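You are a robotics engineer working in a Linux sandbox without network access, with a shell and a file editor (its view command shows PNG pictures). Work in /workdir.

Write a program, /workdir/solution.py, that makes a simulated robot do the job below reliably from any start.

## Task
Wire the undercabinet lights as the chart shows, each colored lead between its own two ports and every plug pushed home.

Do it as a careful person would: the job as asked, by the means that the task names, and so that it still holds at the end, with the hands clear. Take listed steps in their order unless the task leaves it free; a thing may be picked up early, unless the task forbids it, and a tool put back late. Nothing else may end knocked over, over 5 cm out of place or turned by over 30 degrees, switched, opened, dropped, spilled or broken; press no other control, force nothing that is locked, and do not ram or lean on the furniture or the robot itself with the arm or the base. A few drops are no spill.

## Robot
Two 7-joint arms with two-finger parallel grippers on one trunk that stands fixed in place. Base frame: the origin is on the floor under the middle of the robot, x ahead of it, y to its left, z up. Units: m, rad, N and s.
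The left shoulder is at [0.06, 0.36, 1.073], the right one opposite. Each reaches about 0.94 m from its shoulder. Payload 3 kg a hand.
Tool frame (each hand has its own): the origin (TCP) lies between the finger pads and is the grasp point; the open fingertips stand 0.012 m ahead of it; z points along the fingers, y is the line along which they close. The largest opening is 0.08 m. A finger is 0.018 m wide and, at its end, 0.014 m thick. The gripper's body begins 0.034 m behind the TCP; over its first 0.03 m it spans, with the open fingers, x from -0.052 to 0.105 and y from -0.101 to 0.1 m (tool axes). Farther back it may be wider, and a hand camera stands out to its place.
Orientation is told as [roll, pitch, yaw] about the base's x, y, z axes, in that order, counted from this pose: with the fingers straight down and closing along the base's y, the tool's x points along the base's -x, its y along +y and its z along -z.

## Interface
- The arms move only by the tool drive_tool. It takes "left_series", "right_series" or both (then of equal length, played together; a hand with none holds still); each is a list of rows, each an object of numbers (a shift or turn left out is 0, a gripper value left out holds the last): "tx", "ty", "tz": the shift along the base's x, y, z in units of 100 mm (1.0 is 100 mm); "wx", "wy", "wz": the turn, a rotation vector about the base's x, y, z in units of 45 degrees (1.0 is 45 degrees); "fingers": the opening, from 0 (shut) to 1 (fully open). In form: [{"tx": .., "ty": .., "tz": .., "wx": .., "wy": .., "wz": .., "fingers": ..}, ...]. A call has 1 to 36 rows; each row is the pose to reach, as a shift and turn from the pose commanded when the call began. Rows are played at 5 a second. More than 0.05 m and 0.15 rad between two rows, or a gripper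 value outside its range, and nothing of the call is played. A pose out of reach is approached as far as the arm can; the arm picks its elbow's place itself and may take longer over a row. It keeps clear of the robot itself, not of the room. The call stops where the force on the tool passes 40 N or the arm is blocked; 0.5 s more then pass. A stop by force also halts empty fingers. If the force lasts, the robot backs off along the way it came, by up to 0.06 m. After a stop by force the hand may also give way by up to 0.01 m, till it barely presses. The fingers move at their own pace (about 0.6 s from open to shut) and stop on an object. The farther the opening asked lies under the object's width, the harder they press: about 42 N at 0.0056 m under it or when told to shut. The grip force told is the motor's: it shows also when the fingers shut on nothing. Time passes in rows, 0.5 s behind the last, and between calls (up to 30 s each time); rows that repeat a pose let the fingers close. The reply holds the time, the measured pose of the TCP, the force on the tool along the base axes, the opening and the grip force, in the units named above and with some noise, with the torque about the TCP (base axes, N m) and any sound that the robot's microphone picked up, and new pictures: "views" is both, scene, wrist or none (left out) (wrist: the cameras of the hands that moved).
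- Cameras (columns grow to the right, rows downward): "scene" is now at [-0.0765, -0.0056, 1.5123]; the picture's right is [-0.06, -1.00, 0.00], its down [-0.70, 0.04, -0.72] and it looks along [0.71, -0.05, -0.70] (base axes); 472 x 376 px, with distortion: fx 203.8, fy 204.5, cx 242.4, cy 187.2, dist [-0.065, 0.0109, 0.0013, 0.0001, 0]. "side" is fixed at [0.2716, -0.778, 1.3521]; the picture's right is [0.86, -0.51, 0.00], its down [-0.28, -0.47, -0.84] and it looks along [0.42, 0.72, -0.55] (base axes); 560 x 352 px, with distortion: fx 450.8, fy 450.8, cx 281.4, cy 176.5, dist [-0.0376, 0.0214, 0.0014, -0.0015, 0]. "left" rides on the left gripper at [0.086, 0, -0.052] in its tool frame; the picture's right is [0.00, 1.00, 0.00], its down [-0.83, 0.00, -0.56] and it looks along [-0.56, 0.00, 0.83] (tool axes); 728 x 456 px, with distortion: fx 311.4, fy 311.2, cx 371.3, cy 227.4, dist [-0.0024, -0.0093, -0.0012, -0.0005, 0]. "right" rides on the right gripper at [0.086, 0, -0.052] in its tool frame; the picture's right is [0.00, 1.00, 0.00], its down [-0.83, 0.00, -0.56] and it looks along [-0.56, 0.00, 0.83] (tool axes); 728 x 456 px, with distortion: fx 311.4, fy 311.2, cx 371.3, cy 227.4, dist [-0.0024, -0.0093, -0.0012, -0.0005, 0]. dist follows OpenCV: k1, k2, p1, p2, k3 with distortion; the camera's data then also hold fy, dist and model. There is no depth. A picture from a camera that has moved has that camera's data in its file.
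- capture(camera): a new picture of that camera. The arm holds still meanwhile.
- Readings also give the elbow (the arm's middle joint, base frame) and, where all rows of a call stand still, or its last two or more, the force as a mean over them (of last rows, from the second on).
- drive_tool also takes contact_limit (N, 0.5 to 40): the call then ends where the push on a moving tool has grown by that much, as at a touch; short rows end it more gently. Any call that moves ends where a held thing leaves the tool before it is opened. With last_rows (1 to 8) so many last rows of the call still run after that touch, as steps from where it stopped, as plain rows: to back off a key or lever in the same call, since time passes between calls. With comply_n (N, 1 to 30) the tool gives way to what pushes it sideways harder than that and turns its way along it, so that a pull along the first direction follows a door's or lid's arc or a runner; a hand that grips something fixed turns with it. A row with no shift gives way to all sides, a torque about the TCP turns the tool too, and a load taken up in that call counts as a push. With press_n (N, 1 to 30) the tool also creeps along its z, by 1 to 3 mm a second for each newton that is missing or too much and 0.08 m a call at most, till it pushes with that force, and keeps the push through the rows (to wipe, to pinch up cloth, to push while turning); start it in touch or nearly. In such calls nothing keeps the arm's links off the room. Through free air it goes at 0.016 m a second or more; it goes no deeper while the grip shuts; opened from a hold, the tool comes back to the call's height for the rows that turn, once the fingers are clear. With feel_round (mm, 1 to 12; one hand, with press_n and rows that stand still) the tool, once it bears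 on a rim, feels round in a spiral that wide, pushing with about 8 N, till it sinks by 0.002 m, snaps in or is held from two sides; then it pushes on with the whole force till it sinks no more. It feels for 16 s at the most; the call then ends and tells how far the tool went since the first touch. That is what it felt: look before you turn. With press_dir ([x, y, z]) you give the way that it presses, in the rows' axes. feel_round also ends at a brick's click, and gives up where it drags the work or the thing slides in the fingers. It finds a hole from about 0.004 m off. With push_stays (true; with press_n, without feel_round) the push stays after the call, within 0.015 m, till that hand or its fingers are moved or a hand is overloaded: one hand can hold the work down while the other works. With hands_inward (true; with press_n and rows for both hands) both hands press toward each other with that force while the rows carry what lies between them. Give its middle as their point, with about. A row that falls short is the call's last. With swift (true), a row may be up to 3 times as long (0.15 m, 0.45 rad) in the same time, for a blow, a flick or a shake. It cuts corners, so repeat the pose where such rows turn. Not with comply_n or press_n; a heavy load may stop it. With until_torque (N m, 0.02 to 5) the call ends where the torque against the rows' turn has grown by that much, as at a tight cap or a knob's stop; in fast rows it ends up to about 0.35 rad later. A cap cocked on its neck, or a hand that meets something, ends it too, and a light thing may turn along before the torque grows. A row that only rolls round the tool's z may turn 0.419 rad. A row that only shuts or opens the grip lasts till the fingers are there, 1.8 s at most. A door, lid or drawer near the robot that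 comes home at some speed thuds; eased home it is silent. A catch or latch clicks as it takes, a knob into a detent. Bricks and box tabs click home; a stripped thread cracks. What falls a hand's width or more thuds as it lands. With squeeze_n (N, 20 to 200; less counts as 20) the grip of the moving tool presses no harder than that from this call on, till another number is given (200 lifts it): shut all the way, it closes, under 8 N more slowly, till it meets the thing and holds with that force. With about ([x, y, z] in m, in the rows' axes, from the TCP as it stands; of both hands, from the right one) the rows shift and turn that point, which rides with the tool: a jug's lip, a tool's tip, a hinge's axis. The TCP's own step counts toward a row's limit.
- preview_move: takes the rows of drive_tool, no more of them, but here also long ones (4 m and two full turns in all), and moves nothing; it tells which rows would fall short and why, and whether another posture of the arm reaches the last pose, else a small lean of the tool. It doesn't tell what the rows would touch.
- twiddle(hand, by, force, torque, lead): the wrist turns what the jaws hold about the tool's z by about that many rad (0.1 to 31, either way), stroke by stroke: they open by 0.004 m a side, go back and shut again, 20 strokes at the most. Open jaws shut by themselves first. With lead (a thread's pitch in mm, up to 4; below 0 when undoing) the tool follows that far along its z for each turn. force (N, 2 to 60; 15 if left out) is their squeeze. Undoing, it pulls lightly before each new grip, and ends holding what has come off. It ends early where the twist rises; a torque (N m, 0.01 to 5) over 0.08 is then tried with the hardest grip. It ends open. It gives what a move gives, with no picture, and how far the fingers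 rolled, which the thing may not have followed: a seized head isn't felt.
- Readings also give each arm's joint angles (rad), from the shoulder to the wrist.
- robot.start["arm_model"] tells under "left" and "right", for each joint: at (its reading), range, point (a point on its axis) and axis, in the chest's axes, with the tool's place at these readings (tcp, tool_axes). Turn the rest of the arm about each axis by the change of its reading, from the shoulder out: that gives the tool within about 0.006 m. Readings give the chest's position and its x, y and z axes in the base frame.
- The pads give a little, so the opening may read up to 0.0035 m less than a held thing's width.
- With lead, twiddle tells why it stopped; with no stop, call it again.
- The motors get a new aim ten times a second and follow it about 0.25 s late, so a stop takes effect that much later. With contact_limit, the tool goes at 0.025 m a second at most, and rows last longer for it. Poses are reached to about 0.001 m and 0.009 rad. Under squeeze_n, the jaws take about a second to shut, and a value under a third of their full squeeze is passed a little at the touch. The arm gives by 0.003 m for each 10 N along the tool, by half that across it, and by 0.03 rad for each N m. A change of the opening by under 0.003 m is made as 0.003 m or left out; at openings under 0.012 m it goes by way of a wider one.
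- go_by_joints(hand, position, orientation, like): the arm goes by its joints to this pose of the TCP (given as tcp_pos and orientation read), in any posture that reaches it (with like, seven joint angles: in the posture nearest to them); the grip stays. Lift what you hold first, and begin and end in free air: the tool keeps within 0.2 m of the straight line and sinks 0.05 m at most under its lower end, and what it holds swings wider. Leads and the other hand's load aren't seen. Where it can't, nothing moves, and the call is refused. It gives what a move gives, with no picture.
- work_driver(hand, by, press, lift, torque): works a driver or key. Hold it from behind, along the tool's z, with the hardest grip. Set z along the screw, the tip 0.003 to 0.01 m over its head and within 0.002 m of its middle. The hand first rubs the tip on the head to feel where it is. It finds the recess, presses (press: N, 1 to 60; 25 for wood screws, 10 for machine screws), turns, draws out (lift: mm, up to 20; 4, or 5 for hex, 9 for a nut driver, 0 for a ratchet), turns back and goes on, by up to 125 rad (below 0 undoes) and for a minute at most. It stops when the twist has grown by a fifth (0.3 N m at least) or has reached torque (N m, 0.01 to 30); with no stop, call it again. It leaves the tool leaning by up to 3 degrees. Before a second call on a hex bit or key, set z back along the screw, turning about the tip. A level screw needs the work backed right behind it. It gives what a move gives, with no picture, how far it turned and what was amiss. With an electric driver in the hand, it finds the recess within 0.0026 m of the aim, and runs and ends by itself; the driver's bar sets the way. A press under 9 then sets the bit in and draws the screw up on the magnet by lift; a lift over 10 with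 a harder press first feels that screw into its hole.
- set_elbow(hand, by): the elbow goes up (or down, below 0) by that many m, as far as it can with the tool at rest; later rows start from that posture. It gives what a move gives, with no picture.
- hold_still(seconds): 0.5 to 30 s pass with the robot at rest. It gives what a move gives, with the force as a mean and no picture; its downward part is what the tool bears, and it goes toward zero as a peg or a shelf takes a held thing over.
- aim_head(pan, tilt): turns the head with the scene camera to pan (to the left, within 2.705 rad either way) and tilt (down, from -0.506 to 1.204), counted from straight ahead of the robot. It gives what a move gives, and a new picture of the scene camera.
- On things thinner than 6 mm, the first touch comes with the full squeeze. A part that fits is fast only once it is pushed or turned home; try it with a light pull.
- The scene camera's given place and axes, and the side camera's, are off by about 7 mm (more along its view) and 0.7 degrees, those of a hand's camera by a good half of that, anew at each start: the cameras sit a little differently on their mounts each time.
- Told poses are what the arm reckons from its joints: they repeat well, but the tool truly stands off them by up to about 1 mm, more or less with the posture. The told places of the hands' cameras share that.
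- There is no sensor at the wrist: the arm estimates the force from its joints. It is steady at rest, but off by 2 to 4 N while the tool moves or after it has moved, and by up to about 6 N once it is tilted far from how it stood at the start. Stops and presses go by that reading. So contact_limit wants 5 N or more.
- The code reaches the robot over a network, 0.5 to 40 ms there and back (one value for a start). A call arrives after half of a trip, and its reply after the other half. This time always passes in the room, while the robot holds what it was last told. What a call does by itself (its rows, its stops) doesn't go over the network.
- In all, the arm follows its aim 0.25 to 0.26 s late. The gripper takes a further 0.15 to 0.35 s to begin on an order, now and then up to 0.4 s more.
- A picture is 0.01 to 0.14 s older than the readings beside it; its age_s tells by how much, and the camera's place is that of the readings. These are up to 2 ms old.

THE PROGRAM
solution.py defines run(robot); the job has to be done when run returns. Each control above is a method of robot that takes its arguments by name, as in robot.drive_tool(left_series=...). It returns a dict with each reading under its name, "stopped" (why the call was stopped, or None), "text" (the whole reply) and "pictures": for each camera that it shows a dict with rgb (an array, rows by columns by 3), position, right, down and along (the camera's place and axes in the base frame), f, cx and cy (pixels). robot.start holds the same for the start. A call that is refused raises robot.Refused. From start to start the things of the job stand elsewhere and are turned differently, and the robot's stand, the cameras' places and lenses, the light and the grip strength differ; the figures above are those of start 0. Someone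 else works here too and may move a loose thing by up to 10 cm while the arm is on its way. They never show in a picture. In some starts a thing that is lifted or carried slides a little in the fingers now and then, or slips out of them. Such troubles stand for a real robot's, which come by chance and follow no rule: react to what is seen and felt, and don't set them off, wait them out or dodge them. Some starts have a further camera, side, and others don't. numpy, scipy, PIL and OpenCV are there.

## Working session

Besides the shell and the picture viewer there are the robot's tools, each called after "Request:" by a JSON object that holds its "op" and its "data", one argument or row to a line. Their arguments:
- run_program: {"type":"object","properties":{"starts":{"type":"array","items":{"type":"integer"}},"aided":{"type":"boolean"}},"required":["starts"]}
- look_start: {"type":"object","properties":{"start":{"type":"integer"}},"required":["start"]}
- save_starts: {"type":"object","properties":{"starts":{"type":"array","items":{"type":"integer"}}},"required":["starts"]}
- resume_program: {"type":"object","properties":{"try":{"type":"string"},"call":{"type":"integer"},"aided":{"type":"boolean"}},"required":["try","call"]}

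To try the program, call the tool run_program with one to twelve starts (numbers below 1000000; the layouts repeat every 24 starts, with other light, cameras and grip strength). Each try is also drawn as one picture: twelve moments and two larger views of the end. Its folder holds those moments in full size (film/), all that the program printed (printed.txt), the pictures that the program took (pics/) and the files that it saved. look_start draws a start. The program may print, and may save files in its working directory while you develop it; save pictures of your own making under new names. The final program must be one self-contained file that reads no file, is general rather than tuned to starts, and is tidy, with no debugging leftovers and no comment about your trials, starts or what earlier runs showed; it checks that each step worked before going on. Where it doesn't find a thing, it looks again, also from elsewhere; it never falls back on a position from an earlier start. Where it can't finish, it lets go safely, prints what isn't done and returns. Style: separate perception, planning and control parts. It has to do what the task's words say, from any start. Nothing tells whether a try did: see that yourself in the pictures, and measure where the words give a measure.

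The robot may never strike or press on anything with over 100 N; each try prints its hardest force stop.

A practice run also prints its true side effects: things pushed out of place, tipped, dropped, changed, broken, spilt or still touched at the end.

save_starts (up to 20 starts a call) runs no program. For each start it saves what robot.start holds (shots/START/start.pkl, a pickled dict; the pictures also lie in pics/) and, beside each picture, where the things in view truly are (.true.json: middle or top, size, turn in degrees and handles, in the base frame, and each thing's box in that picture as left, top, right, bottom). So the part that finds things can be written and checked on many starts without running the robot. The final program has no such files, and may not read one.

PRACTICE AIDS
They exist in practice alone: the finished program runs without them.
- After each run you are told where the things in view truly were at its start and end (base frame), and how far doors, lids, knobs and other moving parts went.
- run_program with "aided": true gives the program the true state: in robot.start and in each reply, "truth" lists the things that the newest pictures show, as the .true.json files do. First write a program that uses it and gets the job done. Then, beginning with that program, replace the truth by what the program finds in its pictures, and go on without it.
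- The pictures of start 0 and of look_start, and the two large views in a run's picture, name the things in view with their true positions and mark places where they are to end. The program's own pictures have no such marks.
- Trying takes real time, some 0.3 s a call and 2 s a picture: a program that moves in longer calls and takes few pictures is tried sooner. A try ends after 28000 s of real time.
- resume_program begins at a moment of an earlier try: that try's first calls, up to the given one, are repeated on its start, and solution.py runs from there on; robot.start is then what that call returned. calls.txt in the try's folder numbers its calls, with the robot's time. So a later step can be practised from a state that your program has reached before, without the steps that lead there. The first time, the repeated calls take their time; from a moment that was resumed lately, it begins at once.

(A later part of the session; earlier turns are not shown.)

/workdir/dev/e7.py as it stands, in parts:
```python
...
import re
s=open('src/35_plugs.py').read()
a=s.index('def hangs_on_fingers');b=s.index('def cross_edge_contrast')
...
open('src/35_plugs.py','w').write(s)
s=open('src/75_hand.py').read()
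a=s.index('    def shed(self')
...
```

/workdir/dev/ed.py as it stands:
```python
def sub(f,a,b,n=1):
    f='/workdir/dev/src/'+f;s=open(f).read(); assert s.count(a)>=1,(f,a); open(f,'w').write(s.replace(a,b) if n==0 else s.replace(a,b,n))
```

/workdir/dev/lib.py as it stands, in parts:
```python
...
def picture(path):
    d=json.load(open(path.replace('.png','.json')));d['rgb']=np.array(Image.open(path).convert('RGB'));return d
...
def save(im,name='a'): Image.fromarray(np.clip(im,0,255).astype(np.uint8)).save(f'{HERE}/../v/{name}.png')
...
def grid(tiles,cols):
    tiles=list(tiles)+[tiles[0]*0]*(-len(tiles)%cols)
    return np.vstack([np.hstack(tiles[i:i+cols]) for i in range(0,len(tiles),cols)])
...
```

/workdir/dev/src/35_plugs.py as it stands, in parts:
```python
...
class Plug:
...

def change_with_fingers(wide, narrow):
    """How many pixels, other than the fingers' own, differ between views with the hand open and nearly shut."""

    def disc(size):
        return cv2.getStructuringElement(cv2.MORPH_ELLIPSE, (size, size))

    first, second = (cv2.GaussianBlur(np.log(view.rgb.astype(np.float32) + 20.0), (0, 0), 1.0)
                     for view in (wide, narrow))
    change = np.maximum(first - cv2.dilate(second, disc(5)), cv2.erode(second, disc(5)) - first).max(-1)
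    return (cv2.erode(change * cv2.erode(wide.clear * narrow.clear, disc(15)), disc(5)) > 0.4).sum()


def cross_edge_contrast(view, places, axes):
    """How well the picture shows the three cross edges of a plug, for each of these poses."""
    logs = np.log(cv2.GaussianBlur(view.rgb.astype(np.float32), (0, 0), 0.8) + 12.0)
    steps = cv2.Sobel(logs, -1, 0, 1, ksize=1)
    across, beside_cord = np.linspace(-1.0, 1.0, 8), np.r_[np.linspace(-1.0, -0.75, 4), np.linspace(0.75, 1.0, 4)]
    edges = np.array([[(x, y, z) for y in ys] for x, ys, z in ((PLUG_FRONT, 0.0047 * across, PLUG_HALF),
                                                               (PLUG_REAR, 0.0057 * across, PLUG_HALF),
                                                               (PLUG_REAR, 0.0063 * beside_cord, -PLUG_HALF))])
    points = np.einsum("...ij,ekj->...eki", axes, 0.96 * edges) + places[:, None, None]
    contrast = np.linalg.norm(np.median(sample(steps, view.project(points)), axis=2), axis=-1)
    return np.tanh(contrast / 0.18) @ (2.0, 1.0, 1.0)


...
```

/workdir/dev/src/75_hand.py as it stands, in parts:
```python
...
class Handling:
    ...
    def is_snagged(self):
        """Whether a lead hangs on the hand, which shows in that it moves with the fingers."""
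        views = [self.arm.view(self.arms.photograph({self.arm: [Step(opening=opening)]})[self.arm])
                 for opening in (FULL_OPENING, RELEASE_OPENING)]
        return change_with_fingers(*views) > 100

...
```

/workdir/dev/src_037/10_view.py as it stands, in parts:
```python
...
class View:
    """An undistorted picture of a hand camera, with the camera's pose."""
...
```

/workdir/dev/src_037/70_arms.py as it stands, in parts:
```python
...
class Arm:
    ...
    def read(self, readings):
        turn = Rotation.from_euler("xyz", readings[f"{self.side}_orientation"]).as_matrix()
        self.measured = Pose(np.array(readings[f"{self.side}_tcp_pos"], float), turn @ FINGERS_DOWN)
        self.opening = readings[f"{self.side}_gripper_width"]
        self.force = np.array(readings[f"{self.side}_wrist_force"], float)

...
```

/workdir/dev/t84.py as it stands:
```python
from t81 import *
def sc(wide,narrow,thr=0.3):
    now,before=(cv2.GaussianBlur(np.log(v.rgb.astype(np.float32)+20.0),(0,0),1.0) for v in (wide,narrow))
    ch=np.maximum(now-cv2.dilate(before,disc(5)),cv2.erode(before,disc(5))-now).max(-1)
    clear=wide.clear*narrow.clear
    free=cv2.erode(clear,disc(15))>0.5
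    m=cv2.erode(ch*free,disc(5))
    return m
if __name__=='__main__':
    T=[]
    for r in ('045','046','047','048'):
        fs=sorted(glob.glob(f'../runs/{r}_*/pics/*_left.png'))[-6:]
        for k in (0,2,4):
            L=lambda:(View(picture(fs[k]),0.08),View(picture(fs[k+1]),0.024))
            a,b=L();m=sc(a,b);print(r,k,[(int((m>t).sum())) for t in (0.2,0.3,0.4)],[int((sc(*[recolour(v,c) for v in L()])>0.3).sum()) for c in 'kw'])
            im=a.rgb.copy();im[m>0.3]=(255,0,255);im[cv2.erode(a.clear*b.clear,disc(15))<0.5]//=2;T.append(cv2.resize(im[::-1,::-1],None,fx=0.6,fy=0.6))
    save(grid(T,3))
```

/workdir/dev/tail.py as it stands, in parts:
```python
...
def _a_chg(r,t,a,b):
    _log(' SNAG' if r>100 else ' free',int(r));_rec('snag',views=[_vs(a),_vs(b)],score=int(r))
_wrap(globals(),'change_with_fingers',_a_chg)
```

Request:
{"op": "resume_program", "data": {
  "try": "037_start7018",
  "call": 159
}}

```text
start 7018: the program ran to its end; ended at 380 s after 11 calls; force stops 0; side effects: none; picture: runs/049_start7018/film.png
truly, at the start (base frame, m): yellow lead middle [0.641, 0.447, 0.743]; yellow plug middle [0.733, 0.411, 0.747], turned -128.0 degrees; yellow plug middle [0.699, 0.367, 0.747], turned -128.0 degrees; red lead middle [0.675, 0.164, 0.743]; red plug middle [0.746, 0.233, 0.747], turned -62.0 degrees; red plug middle [0.772, 0.184, 0.747], turned -62.0 degrees; blue lead middle [0.621, 0.079, 0.744]; blue plug middle [0.694, 0.151, 0.748], turned -59.0 degrees; blue plug middle [0.715, 0.099, 0.747], turned -61.0 degrees; black lead middle [0.622, 0.008, 0.745]; black plug middle [0.721, -0.008, 0.747], turned -114.0 degrees; black plug middle [0.696, -0.056, 0.747], turned -115.0 degrees; white lead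 middle [0.613, -0.127, 0.743]; white plug middle [0.71, -0.115, 0.747], turned -97.0 degrees; white plug middle [0.704, -0.17, 0.747], turned -102.0 degrees; green lead middle [0.572, -0.221, 0.743]
truly, at the end (base frame, m): yellow lead middle [0.63, 0.353, 0.744]; yellow plug middle [0.732, 0.398, 0.747], turned -79.0 degrees; yellow plug middle [0.716, 0.292, 0.747], turned -107.0 degrees; red lead middle [0.695, 0.299, 0.756]; red plug middle [0.786, 0.375, 0.775], turned -90.0 degrees; red plug middle [0.786, 0.24, 0.775], turned -90.0 degrees; blue lead middle [0.689, 0.03, 0.771]; blue plug middle [0.737, 0.105, 0.753], turned -129.0 degrees; blue plug middle [0.786, -0.049, 0.775], turned -91.0 degrees; black lead middle [0.697, 0.068, 0.758]; black plug middle [0.786, 0.149, 0.775], turned -89.0 degrees; black plug middle [0.786, -0.004, 0.775], turned -90.0 degrees; white lead middle [0.692, -0.174, 0.757]; white plug middle [0.786, -0.139, 0.775], turned -90.0 degrees; white plug middle [0.786, -0.214, 0.775], turned -90.0 degrees; green lead middle [0.703, -0.2, 0.763]
[6104, 6853, 10] falls 0 0 pop False
```

Request:
{"op": "resume_program", "data": {
  "try": "037_start7008",
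  "call": 173
}}

```text
start 7008: the program ran to its end; ended at 431 s after 11 calls; force stops 0; side effects: none; picture: runs/050_start7008/film.png
truly, at the start (base frame, m): yellow lead middle [0.532, 0.249, 0.74]; yellow plug middle [0.628, 0.227, 0.747], turned -119.0 degrees; yellow plug middle [0.601, 0.179, 0.747], turned -119.0 degrees; red lead middle [0.562, 0.1, 0.742]; red plug middle [0.658, 0.126, 0.747], turned -91.0 degrees; red plug middle [0.657, 0.07, 0.747], turned -91.0 degrees; blue lead middle [0.663, -0.023, 0.743]; blue plug middle [0.752, 0.021, 0.747], turned -80.0 degrees; blue plug middle [0.762, -0.034, 0.747], turned -80.0 degrees; black lead middle [0.659, -0.168, 0.743]; black plug middle [0.743, -0.116, 0.747], turned -74.0 degrees; black plug middle [0.758, -0.17, 0.747], turned -74.0 degrees; white lead middle [0.688, -0.334, 0.743]; white plug middle [0.75, -0.252, 0.747], turned -58.0 degrees; white plug middle [0.779, -0.299, 0.747], turned -58.0 degrees; green lead middle [0.534, -0.31, 0.741]
truly, at the end (base frame, m): yellow lead middle [0.685, 0.043, 0.756]; yellow plug middle [0.786, 0.045, 0.775], turned -90.0 degrees; yellow plug middle [0.755, 0.012, 0.751], turned -126.0 degrees; red lead middle [0.694, 0.157, 0.757]; red plug middle [0.786, 0.225, 0.775], turned -90.0 degrees; red plug middle [0.786, 0.09, 0.775], turned -90.0 degrees; blue lead middle [0.693, -0.138, 0.757]; blue plug middle [0.786, -0.078, 0.775], turned -90.0 degrees; blue plug middle [0.786, -0.199, 0.775], turned -90.0 degrees; black lead middle [0.695, -0.079, 0.759]; black plug middle [0.786, 0.0, 0.775], turned -90.0 degrees; black plug middle [0.786, -0.154, 0.775], turned -90.0 degrees; white lead middle [0.688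, -0.334, 0.743]; white plug middle [0.75, -0.252, 0.747], turned -58.0 degrees; white plug middle [0.779, -0.299, 0.747], turned -58.0 degrees; green lead middle [0.646, -0.435, 0.751]
[8084, 4037, 0] falls 1 1 pop False
```

Request:
{"op": "resume_program", "data": {
  "try": "029_start7008",
  "call": 181
}}

```text
start 7008: the program ran to its end; ended at 439 s after 8 calls; force stops 2, the hardest at 52 N; side effects: none; picture: runs/051_start7008/film.png
truly, at the start (base frame, m): yellow lead middle [0.532, 0.249, 0.74]; yellow plug middle [0.628, 0.227, 0.747], turned -119.0 degrees; yellow plug middle [0.601, 0.179, 0.747], turned -119.0 degrees; red lead middle [0.562, 0.1, 0.742]; red plug middle [0.658, 0.126, 0.747], turned -91.0 degrees; red plug middle [0.657, 0.07, 0.747], turned -91.0 degrees; blue lead middle [0.663, -0.023, 0.743]; blue plug middle [0.752, 0.021, 0.747], turned -80.0 degrees; blue plug middle [0.762, -0.034, 0.747], turned -80.0 degrees; black lead middle [0.659, -0.168, 0.743]; black plug middle [0.743, -0.116, 0.747], turned -74.0 degrees; black plug middle [0.758, -0.17, 0.747], turned -74.0 degrees; white lead middle [0.688, -0.334, 0.743]; white plug middle [0.75, -0.252, 0.747], turned -58.0 degrees; white plug middle [0.779, -0.299, 0.747], turned -58.0 degrees; green lead middle [0.534, -0.31, 0.741]
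truly, at the end (base frame, m): yellow lead middle [0.684, 0.044, 0.754]; yellow plug middle [0.786, 0.045, 0.775], turned -90.0 degrees; yellow plug middle [0.679, 0.122, 0.75], turned 3.0 degrees; red lead middle [0.694, 0.156, 0.756]; red plug middle [0.786, 0.225, 0.775], turned -90.0 degrees; red plug middle [0.786, 0.09, 0.775], turned -90.0 degrees; blue lead middle [0.693, -0.138, 0.757]; blue plug middle [0.786, -0.078, 0.775], turned -90.0 degrees; blue plug middle [0.786, -0.199, 0.775], turned -90.0 degrees; black lead middle [0.695, -0.079, 0.759]; black plug middle [0.786, 0.0, 0.776], turned -90.0 degrees; black plug middle [0.786, -0.154, 0.775], turned -90.0 degrees; white lead middle [0.688, -0.334, 0.743]; white plug middle [0.75, -0.252, 0.747], turned -58.0 degrees; white plug middle [0.779, -0.299, 0.747], turned -58.0 degrees; green lead middle [0.685, -0.475, 0.751]
[11958, 0] falls 0 0 pop False
```

Request:
{"op": "resume_program", "data": {
  "try": "030_start8018",
  "call": 91
}}

```text
start 8018: the program ran to its end; ended at 216 s after 5 calls; force stops 0; side effects: ul white lead is still touched; picture: runs/052_start8018/film.png
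truly, at the start (base frame, m): yellow lead middle [0.606, 0.381, 0.743]; yellow plug middle [0.703, 0.395, 0.747], turned -98.0 degrees; yellow plug middle [0.695, 0.339, 0.747], turned -98.0 degrees; red lead middle [0.65, 0.297, 0.743]; red plug middle [0.753, 0.286, 0.747], turned -126.0 degrees; red plug middle [0.721, 0.241, 0.747], turned -126.0 degrees; blue lead middle [0.55, 0.104, 0.742]; blue plug middle [0.646, 0.131, 0.747], turned -91.0 degrees; blue plug middle [0.645, 0.075, 0.747], turned -91.0 degrees; black lead middle [0.624, -0.024, 0.743]; black plug middle [0.707, 0.03, 0.747], turned -73.0 degrees; black plug middle [0.723, -0.024, 0.747], turned -73.0 degrees; white lead middle [0.585, -0.122, 0.743]; white plug middle [0.679, -0.091, 0.747], turned -89.0 degrees; white plug middle [0.681, -0.147, 0.747], turned -89.0 degrees; green lead middle [0.575, -0.28, 0.743]
truly, at the end (base frame, m): yellow lead middle [0.606, 0.381, 0.743]; yellow plug middle [0.703, 0.395, 0.747], turned -98.0 degrees; yellow plug middle [0.695, 0.339, 0.747], turned -98.0 degrees; red lead middle [0.65, 0.297, 0.743]; red plug middle [0.753, 0.286, 0.747], turned -126.0 degrees; red plug middle [0.721, 0.241, 0.747], turned -126.0 degrees; blue lead middle [0.55, 0.104, 0.742]; blue plug middle [0.646, 0.131, 0.747], turned -91.0 degrees; blue plug middle [0.645, 0.075, 0.747], turned -91.0 degrees; black lead middle [0.624, -0.022, 0.743]; black plug middle [0.707, 0.03, 0.747], turned -73.0 degrees; black plug middle [0.724, -0.024, 0.747], turned -74.0 degrees; white lead middle [0.73, -0.17, 0.877]; white plug middle [0.786, -0.139, 0.775], turned -90.0 degrees; white plug middle [0.752, -0.226, 0.852], turned -66.0 degrees; green lead middle [0.716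, -0.206, 0.796]
[98] falls 0 0 pop False
```

Request:
{"op": "resume_program", "data": {
  "try": "030_start8026",
  "call": 200
}}

```text
start 8026: the program ran to its end; ended at 462 s after 11 calls; force stops 0; side effects: none; picture: runs/053_start8026/film.png
truly, at the start (base frame, m): yellow lead middle [0.641, 0.447, 0.743]; yellow plug middle [0.733, 0.411, 0.747], turned -128.0 degrees; yellow plug middle [0.699, 0.367, 0.747], turned -128.0 degrees; red lead middle [0.675, 0.164, 0.743]; red plug middle [0.746, 0.233, 0.747], turned -62.0 degrees; red plug middle [0.772, 0.184, 0.747], turned -62.0 degrees; blue lead middle [0.621, 0.079, 0.744]; blue plug middle [0.694, 0.151, 0.748], turned -59.0 degrees; blue plug middle [0.715, 0.099, 0.747], turned -61.0 degrees; black lead middle [0.622, 0.008, 0.745]; black plug middle [0.721, -0.008, 0.747], turned -114.0 degrees; black plug middle [0.696, -0.056, 0.747], turned -115.0 degrees; white lead middle [0.613, -0.127, 0.743]; white plug middle [0.71, -0.115, 0.747], turned -97.0 degrees; white plug middle [0.704, -0.17, 0.747], turned -102.0 degrees; green lead middle [0.572, -0.221, 0.743]
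truly, at the end (base frame, m): yellow lead middle [0.666, 0.286, 0.764]; yellow plug middle [0.69, 0.33, 0.753], turned -100.0 degrees; yellow plug middle [0.784, 0.196, 0.775], turned -93.0 degrees; red lead middle [0.693, 0.308, 0.758]; red plug middle [0.786, 0.375, 0.775], turned -90.0 degrees; red plug middle [0.786, 0.24, 0.775], turned -90.0 degrees; blue lead middle [0.691, 0.057, 0.757]; blue plug middle [0.74, 0.191, 0.75], turned -25.0 degrees; blue plug middle [0.785, -0.048, 0.775], turned -93.0 degrees; black lead middle [0.695, 0.069, 0.761]; black plug middle [0.786, 0.149, 0.775], turned -89.0 degrees; black plug middle [0.786, -0.004, 0.775], turned -91.0 degrees; white lead middle [0.692, -0.175, 0.757]; white plug middle [0.786, -0.139, 0.775], turned -90.0 degrees; white plug middle [0.786, -0.214, 0.775], turned -90.0 degrees; green lead middle [0.703, -0.199, 0.763]
[1850, 2915, 0] falls 0 0 pop False
```

Request:
{"op": "resume_program", "data": {
  "try": "030_start8026",
  "call": 247
}}

```text
start 8026: the program ran to its end; ended at 576 s after 8 calls; force stops 0; side effects: none; picture: runs/054_start8026/film.png
truly, at the start (base frame, m): yellow lead middle [0.641, 0.447, 0.743]; yellow plug middle [0.733, 0.411, 0.747], turned -128.0 degrees; yellow plug middle [0.699, 0.367, 0.747], turned -128.0 degrees; red lead middle [0.675, 0.164, 0.743]; red plug middle [0.746, 0.233, 0.747], turned -62.0 degrees; red plug middle [0.772, 0.184, 0.747], turned -62.0 degrees; blue lead middle [0.621, 0.079, 0.744]; blue plug middle [0.694, 0.151, 0.748], turned -59.0 degrees; blue plug middle [0.715, 0.099, 0.747], turned -61.0 degrees; black lead middle [0.622, 0.008, 0.745]; black plug middle [0.721, -0.008, 0.747],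 turned -114.0 degrees; black plug middle [0.696, -0.056, 0.747], turned -115.0 degrees; white lead middle [0.613, -0.127, 0.743]; white plug middle [0.71, -0.115, 0.747], turned -97.0 degrees; white plug middle [0.704, -0.17, 0.747], turned -102.0 degrees; green lead middle [0.572, -0.221, 0.743]
truly, at the end (base frame, m): yellow lead middle [0.657, 0.363, 0.762]; yellow plug middle [0.66, 0.32, 0.748], turned 4.0 degrees; yellow plug middle [0.591, 0.31, 0.751], turned -162.0 degrees; red lead middle [0.693, 0.311, 0.76]; red plug middle [0.786, 0.375, 0.775], turned -90.0 degrees; red plug middle [0.786, 0.24, 0.775], turned -91.0 degrees; blue lead middle [0.672, 0.025, 0.773]; blue plug middle [0.639, 0.059, 0.751], turned -70.0 degrees; blue plug middle [0.785, -0.048, 0.775], turned -92.0 degrees; black lead middle [0.695, 0.065, 0.764]; black plug middle [0.785, 0.149, 0.775], turned -88.0 degrees; black plug middle [0.786, -0.004, 0.775], turned -91.0 degrees; white lead middle [0.692, -0.175, 0.757]; white plug middle [0.786, -0.139, 0.775], turned -90.0 degrees; white plug middle [0.786, -0.214, 0.775], turned -90.0 degrees; green lead middle [0.703, -0.199, 0.763]
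[152, 0] falls 0 0 pop False
```

Request:
{"op": "resume_program", "data": {
  "try": "030_start8026",
  "call": 263
}}

```text
start 8026: the program ran to its end; ended at 605 s after 5 calls; force stops 4, the hardest at 49 N; side effects: none; picture: runs/055_start8026/film.png
truly, at the start (base frame, m): yellow lead middle [0.641, 0.447, 0.743]; yellow plug middle [0.733, 0.411, 0.747], turned -128.0 degrees; yellow plug middle [0.699, 0.367, 0.747], turned -128.0 degrees; red lead middle [0.675, 0.164, 0.743]; red plug middle [0.746, 0.233, 0.747], turned -62.0 degrees; red plug middle [0.772, 0.184, 0.747], turned -62.0 degrees; blue lead middle [0.621, 0.079, 0.744]; blue plug middle [0.694, 0.151, 0.748], turned -59.0 degrees; blue plug middle [0.715, 0.099, 0.747], turned -61.0 degrees; black lead middle [0.622, 0.008, 0.745]; black plug middle [0.721, -0.008, 0.747], turned -114.0 degrees; black plug middle [0.696, -0.056, 0.747], turned -115.0 degrees; white lead middle [0.613, -0.127, 0.743]; white plug middle [0.71, -0.115, 0.747], turned -97.0 degrees; white plug middle [0.704, -0.17, 0.747], turned -102.0 degrees; green lead middle [0.572, -0.221, 0.743]
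truly, at the end (base frame, m): yellow lead middle [0.642, 0.391, 0.768]; yellow plug middle [0.593, 0.358, 0.748], turned -39.0 degrees; yellow plug middle [0.601, 0.31, 0.75], turned -72.0 degrees; red lead middle [0.692, 0.31, 0.766]; red plug middle [0.786, 0.375, 0.775], turned -90.0 degrees; red plug middle [0.786, 0.24, 0.775], turned -91.0 degrees; blue lead middle [0.706, 0.111, 0.766]; blue plug middle [0.715, 0.184, 0.747], turned -130.0 degrees; blue plug middle [0.715, -0.026, 0.75], turned -117.0 degrees; black lead middle [0.695, 0.064, 0.762]; black plug middle [0.785, 0.149, 0.775], turned -88.0 degrees; black plug middle [0.786, -0.004, 0.775], turned -91.0 degrees; white lead middle [0.692, -0.175, 0.757]; white plug middle [0.786, -0.139, 0.775], turned -90.0 degrees; white plug middle [0.786, -0.214, 0.775], turned -90.0 degrees; green lead middle [0.703, -0.199, 0.763]
[0] falls 0 0 pop False
```

```bash
cd /workdir/dev; cat t81.py | head -30; cat > t85.py <<'EOF'
from t84 import *
T=[]
for r,ks in (('052',(0,)),('054',(0,)),('049',(4,))):
    fs=sorted(glob.glob(f'../runs/{r}_*/pics/*_left.png'));fs2=sorted(glob.glob(f'../runs/{r}_*/pics/*_right.png'))
    print(r,[f.split('/')[-1] for f in fs[-8:]],[f.split('/')[-1] for f in fs2[-4:]])
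EOF
python t85.py
```

```text
from t80 import *
def disc(n): return cv2.getStructuringElement(cv2.MORPH_ELLIPSE,(n,n))
def change2(view,bare):
    logs=[cv2.GaussianBlur(np.log(v.rgb.astype(np.float32)+20.0),(0,0),1.0) for v in (view,bare)]
    lo,hi=cv2.erode(logs[1],disc(9)),cv2.dilate(logs[1],disc(9))
    d=logs[0]-np.clip(logs[0],lo,hi)
    r=np.maximum(cv2.morphologyEx(d,cv2.MORPH_TOPHAT,disc(29)),cv2.morphologyEx(d,cv2.MORPH_BLACKHAT,disc(29)))
    r=np.minimum(r,abs(d)).max(-1)
    fingers=np.float32(view.clear<0.5);fingers[:4]=fingers[-4:]=0;fingers[:,:4]=fingers[:,-4:]=0
    zone=cv2.dilate(fingers,np.ones((1,41),np.uint8))>0
    return cv2.erode(r,disc(5))*zone,zone
def recolour(v,kind):
    h=cv2.cvtColor(v.rgb,cv2.COLOR_RGB2HSV).astype(int);m=(h[...,1]>170)&(h[...,2]>60)
    m=cv2.dilate(np.uint8(m),disc(3))>0
    g=cv2.GaussianBlur(h[...,2].astype(np.float32),(0,0),1)[...,None]
    v.rgb=np.where(m[...,None],g*(np.array([0.25,0.23,0.22]) if kind=='k' else np.array([1.0,0.94,0.86])),v.rgb).clip(0,255).astype(np.uint8);return v
def job(a):
    run,side=a;G=group(run,side);bare=View(picture(G[0][0]),0.08);out=[]
    for f,_ in G[1:]:
        m,zone=change2(View(picture(f),0.08),bare)
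        out.append((int((m>0.4).sum()),int((m>0.25).sum()),f))
    return out
if __name__=='__main__':
    P='../runs/030_start8026/pics/%03d_left.png';bare=View(picture(P%27),0.08)
    for n in (241,309,329):
        for k in 'kw':
            m,_=change2(recolour(View(picture(P%n),0.08),k),bare);print(n,k,(m>0.4).sum(),(m>0.25).sum())
    A=[(r,s) for r in sorted(glob.glob('../runs/029*')+glob.glob('../runs/030*')) for s in SIDES]
    with Pool(4) as p: O=sorted([x for o in p.map(job,A) for x in o],reverse=True)
    T=[]
052 ['122_left.png'] ['120_right.png', '121_right.png', '122_right.png']
054 ['295_left.png', '296_left.png', '298_left.png', '299_left.png', '300_left.png'] ['300_right.png']
049 ['198_left.png', '199_left.png', '201_left.png', '202_left.png', '205_left.png', '206_left.png', '207_left.png'] ['207_right.png']
```

```bash
cd /workdir/dev; cat > t85.py <<'EOF'
from t84 import *
T=[]
for r,s,ns in (('052','right',(120,121)),('054','left',(295,296)),('049','left',(205,206))):
    fs=[glob.glob(f'../runs/{r}_*/pics/{n}_{s}.png')[0] for n in ns]
    a,b=View(picture(fs[0]),0.08),View(picture(fs[1]),0.024);m=sc(a,b)
    print(r,[(int((m>t).sum())) for t in (0.15,0.2,0.3,0.4)])
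    im=a.rgb.copy();im[m>0.2]=(255,255,0);im[m>0.4]=(255,0,255);im[cv2.erode(a.clear*b.clear,disc(15))<0.5]//=2
    T+=[cv2.resize(x[::-1,::-1],None,fx=0.7,fy=0.7) for x in (a.rgb,b.rgb,im)]
save(grid(T,3))
EOF
python t85.py
```

```text
052 [1346, 797, 278, 98]
054 [399, 322, 229, 152]
049 [1700, 999, 4, 0]
```

View /workdir/v/a.png

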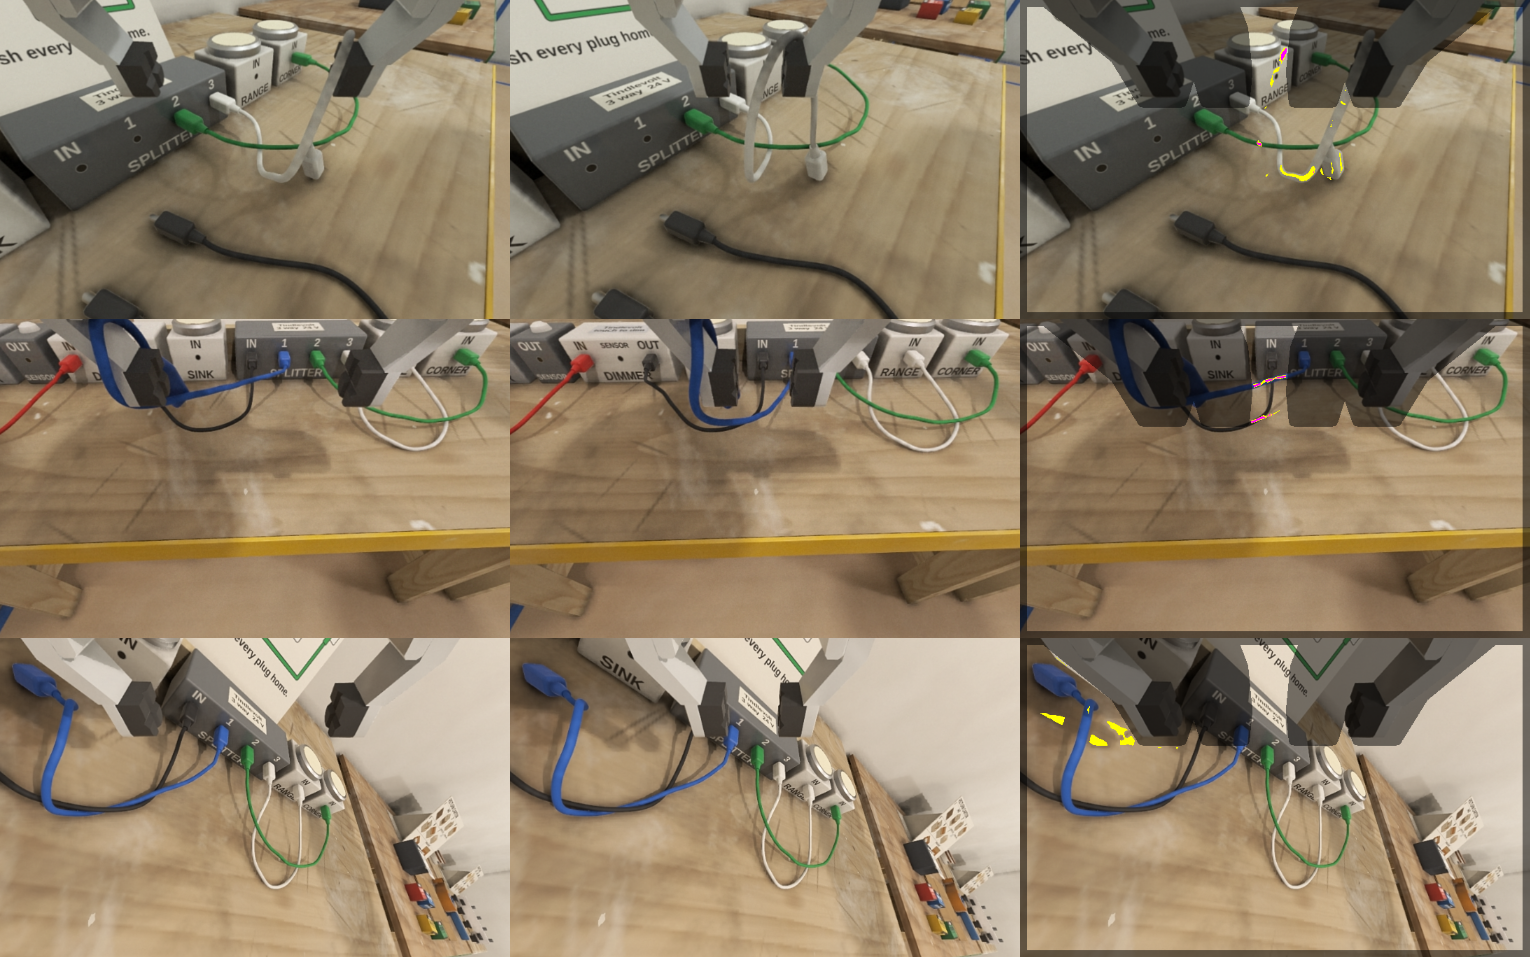

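```bash
cd /workdir/dev; cat src/30_colour.py; cat > t86.py <<'EOF'
from t84 import *
MIX=np.array([[1/3/0.45,1/3/0.45,1/3/0.45],[1/0.16,0,-1/0.16],[-0.5/0.12,1/0.12,-0.5/0.12]],np.float32)
def sc2(wide,narrow,mix=MIX,band=5,er=15):
    a,b=(cv2.GaussianBlur(np.log(v.rgb.astype(np.float32)+20.0)@mix.T,(0,0),1.0) for v in (wide,narrow))
    ch=np.maximum(a-cv2.dilate(b,disc(band)),cv2.erode(b,disc(band))-a)
    return cv2.erode(ch*cv2.erode(wide.clear*narrow.clear,disc(er))[...,None],disc(5))
def pairs():
    for r in ('045','046','047','048'):
        fs=sorted(glob.glob(f'../runs/{r}_*/pics/*_left.png'))[-6:]
        for k in (0,2,4): yield r,fs[k],fs[k+1]
    for r in range(49,56):
        d=glob.glob(f'../runs/{r:03d}_*')[0]
        fs=sorted(glob.glob(d+'/pics/*_left.png')+glob.glob(d+'/pics/*_right.png'))
        N=[int(os.path.basename(f)[:3]) for f in fs]
        fs=[f for f,n in zip(fs,N) if n!=max(N) and N.count(n)==1]
        for k in range(0,len(fs)-1,2): yield r,fs[k],fs[k+1]
if __name__=='__main__':
    for r,f,g in pairs():
        a,b=View(picture(f),0.08),View(picture(g),0.024);m=sc2(a,b)
        print(r,os.path.basename(f),int((sc(a,b)>0.4).sum()),(m>1).sum((0,1)),(m>0.7).sum((0,1)),(m.max(-1)>1).sum(),(sc2(a,b,er=7).max(-1)>1).sum())
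EOF
python t86.py
```

```text
# --------------------------------------------------------------------------------------
# Perception: the leads
# --------------------------------------------------------------------------------------


def bench_behind(view):
    """Where the picture has the free bench top, in front of the devices, for a background."""
    height, width = view.clear.shape
    rays = view.rays(np.stack(np.meshgrid(np.arange(0, width, 2), np.arange(0, height, 2)), -1))
    x, y, _ = np.moveaxis(view.pose.p + rays * view.pose.p[2] / np.maximum(-rays[..., 2:], 1e-3), 2, 0)
    inside = (x > -BENCH_DEPTH) & (x < -0.001) & (abs(y) < BENCH_HALF_WIDTH)
    return cv2.resize(inside.astype(np.float32), (width, height)) * view.clear


def against_wood(view, bench):
    """The picture's logarithm less that of the wood around each place."""
    logs = np.log(cv2.GaussianBlur(view.rgb.astype(np.float32), (0, 0), 0.6) + 8.0)
    small, on_bench = logs[::4, ::4], bench[::4, ::4] >= 0.5 * bench.max()
    wood = np.median(small[on_bench], 0)
    coded = np.clip(128.5 + 150 * (small - wood) * on_bench[..., None], 0, 255).astype(np.uint8)
    window = int(0.007 * view.matrix[0, 0] / view.pose.p[2]) * 2 + 1
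    local = (cv2.medianBlur(coded, window).astype(np.float32) - 128) / 150
    return logs - wood - 0.7 * cv2.resize(cv2.blur(local, (3, 3)), bench.shape[::-1])


def colour_evidence(view):
    """For each lead colour a picture: 1 where it shows, -1 where not, 0 where that is open."""
    bench = bench_behind(view)
    red, green, blue = np.moveaxis(against_wood(view, bench), 2, 0)
    light = (red + green + blue) / 3
    shown = {"red": ramp(red - green, 0.15, 0.6) * ramp(green - blue - (red - green), 0.3, -0.1),
             "yellow": ramp(green - blue, 0.25, 0.75) * ramp(red - green, 0.55, 0.3),
             "green": ramp(green - red, 0.15, 0.55) * ramp(green - blue, -0.2, 0.0),
             "blue": ramp(blue - green, 0.25, 0.6) * ramp(green - red, 0.1, 0.25)}
    hued = np.max(list(shown.values()), 0)
    greyness = cv2.GaussianBlur(blue - red - 0.13 * light, (0, 0), 0.6)
    shown["black"] = (ramp(-light, 0.2, 0.55) * ramp(greyness - 0.08 * light, 0.09, 0.23)
                      * ramp(cv2.dilate(hued, np.ones((3, 3))), 0.7, 0.3))
    others = np.maximum(hued, shown["black"])
    shown["white"] = (ramp(greyness + 0.12 * np.maximum(light, 0.0), 0.1, 0.22) * ramp(light, -0.45, -0.2)
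                      * ramp(cv2.dilate(others, np.ones((5, 5))), 0.7, 0.3))
    anything = np.maximum(others, shown["white"] * bench)
    return {colour: ((2 * value - 1 + 0.8 * np.maximum(anything - value, 0.0))
                     * (bench if colour in ("black", "white") else view.clear)).astype(np.float32)
            for colour, value in shown.items()}


045 196_left.png 11432 [ 7572 10007   334] [10241 12236  4206] 13241 13653
045 199_left.png 0 [0 0 0] [37  0  0] 0 0
045 203_left.png 18 [9 1 0] [61 14  0] 9 311
046 210_left.png 7585 [1568 9941 8840] [ 2352 10616  9563] 10114 10538
046 213_left.png 3984 [   0 6431 5520] [  40 6880 6035] 6433 7114
046 216_left.png 0 [0 0 0] [0 0 0] 0 0
047 243_left.png 1838 [ 216 3064 2835] [ 600 3561 3425] 3444 3980
047 246_left.png 2540 [ 960 5228 2294] [1873 6422 3004] 5325 6209
047 249_left.png 0 [0 0 0] [0 0 0] 0 0
048 294_left.png 189 [  0 520   4] [  0 679 109] 520 615
048 297_left.png 0 [0 0 0] [9 0 0] 0 0
048 300_left.png 7606 [   83 10066   499] [ 1371 10607  6018] 10109 10577
49 198_left.png 6104 [4920 7197 3173] [5794 7525 5809] 7198 7335
49 201_left.png 6825 [2756 6825  319] [4869 7808 2819] 7665 8279
49 205_left.png 0 [0 0 0] [1 1 0] 0 245
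50 212_left.png 8129 [ 1401 10777  9310] [ 2420 11401 10095] 10835 11100
50 215_left.png 4037 [   0 6483 5552] [   7 6903 6059] 6483 7079
50 218_left.png 0 [0 0 0] [0 0 0] 0 0
51 221_left.png 11976 [ 5030 14094 12247] [ 7955 14780 13101] 14181 14707
51 224_left.png 0 [0 0 0] [0 0 0] 0 23
52 120_right.png 98 [ 69 283  32] [ 142 1198   37] 371 387
53 244_left.png 1882 [ 298 3133 2792] [ 646 3590 3350] 3422 3887
53 247_left.png 2767 [1293 5031 2269] [2339 6208 2959] 5173 6055
53 250_left.png 0 [0 0 0] [0 0 0] 0 0
54 295_left.png 152 [  0 447   0] [  3 516  59] 447 581
54 298_left.png 0 [0 0 0] [0 0 0] 0 0
55 311_left.png 0 [ 0 44  1] [ 0 84 21] 44 62
```

```bash
cd /workdir/dev; cat > e8.py <<'EOF'
from ed import sub
s=open('src/35_plugs.py').read()
a=s.index('def change_with_fingers');b=s.index('def cross_edge_contrast')
s=s[:a]+'''def change_with_fingers(wide, narrow):
    """How many pixels, other than the fingers' own, differ between views with the hand open and nearly shut.

    Hue counts for more than brightness, since the fingers' shadows move too.
    """
    light_and_hues = np.float32([[0.74, 0.74, 0.74], [6.2, 0.0, -6.2], [-4.2, 8.4, -4.2]])
    small, large = (cv2.getStructuringElement(cv2.MORPH_ELLIPSE, (size, size)) for size in (5, 15))
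    first, second = (cv2.GaussianBlur(np.log(view.rgb + np.float32(20.0)) @ light_and_hues.T, (0, 0), 1.0)
                     for view in (wide, narrow))
    change = np.maximum(first - cv2.dilate(second, small), cv2.erode(second, small) - first).max(-1)
    return (cv2.erode(change * cv2.erode(wide.clear * narrow.clear, large), small) > 1.0).sum()


'''+s[b:]
open('src/35_plugs.py','w').write(s)
sub('75_hand.py','change_with_fingers(*views) > 100','change_with_fingers(*views) > 150')
EOF
python e8.py; sed -i 's/r>100 else/r>150 else/' tail.py; ./build.sh; cat > t87.py <<'EOF'
from t86 import *
import importlib.util
sp=importlib.util.spec_from_file_location('S','/tmp/S.py');S=importlib.util.module_from_spec(sp);sp.loader.exec_module(S)
print([(r,int(S.change_with_fingers(View(picture(f),0.08),View(picture(g),0.024)))) for r,f,g in pairs()])
EOF
cat src/*.py > /tmp/S.py; python t87.py
```

```text
2079 solution.py
[('045', 13309), ('045', 0), ('045', 9), ('046', 10102), ('046', 6429), ('046', 0), ('047', 3446), ('047', 5313), ('047', 0), ('048', 522), ('048', 0), ('048', 10106), (49, 7192), (49, 7680), (49, 0), (50, 10812), (50, 6475), (50, 0), (51, 14202), (51, 0), (52, 353), (53, 3427), (53, 5144), (53, 0), (54, 448), (54, 0), (55, 44)]
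```

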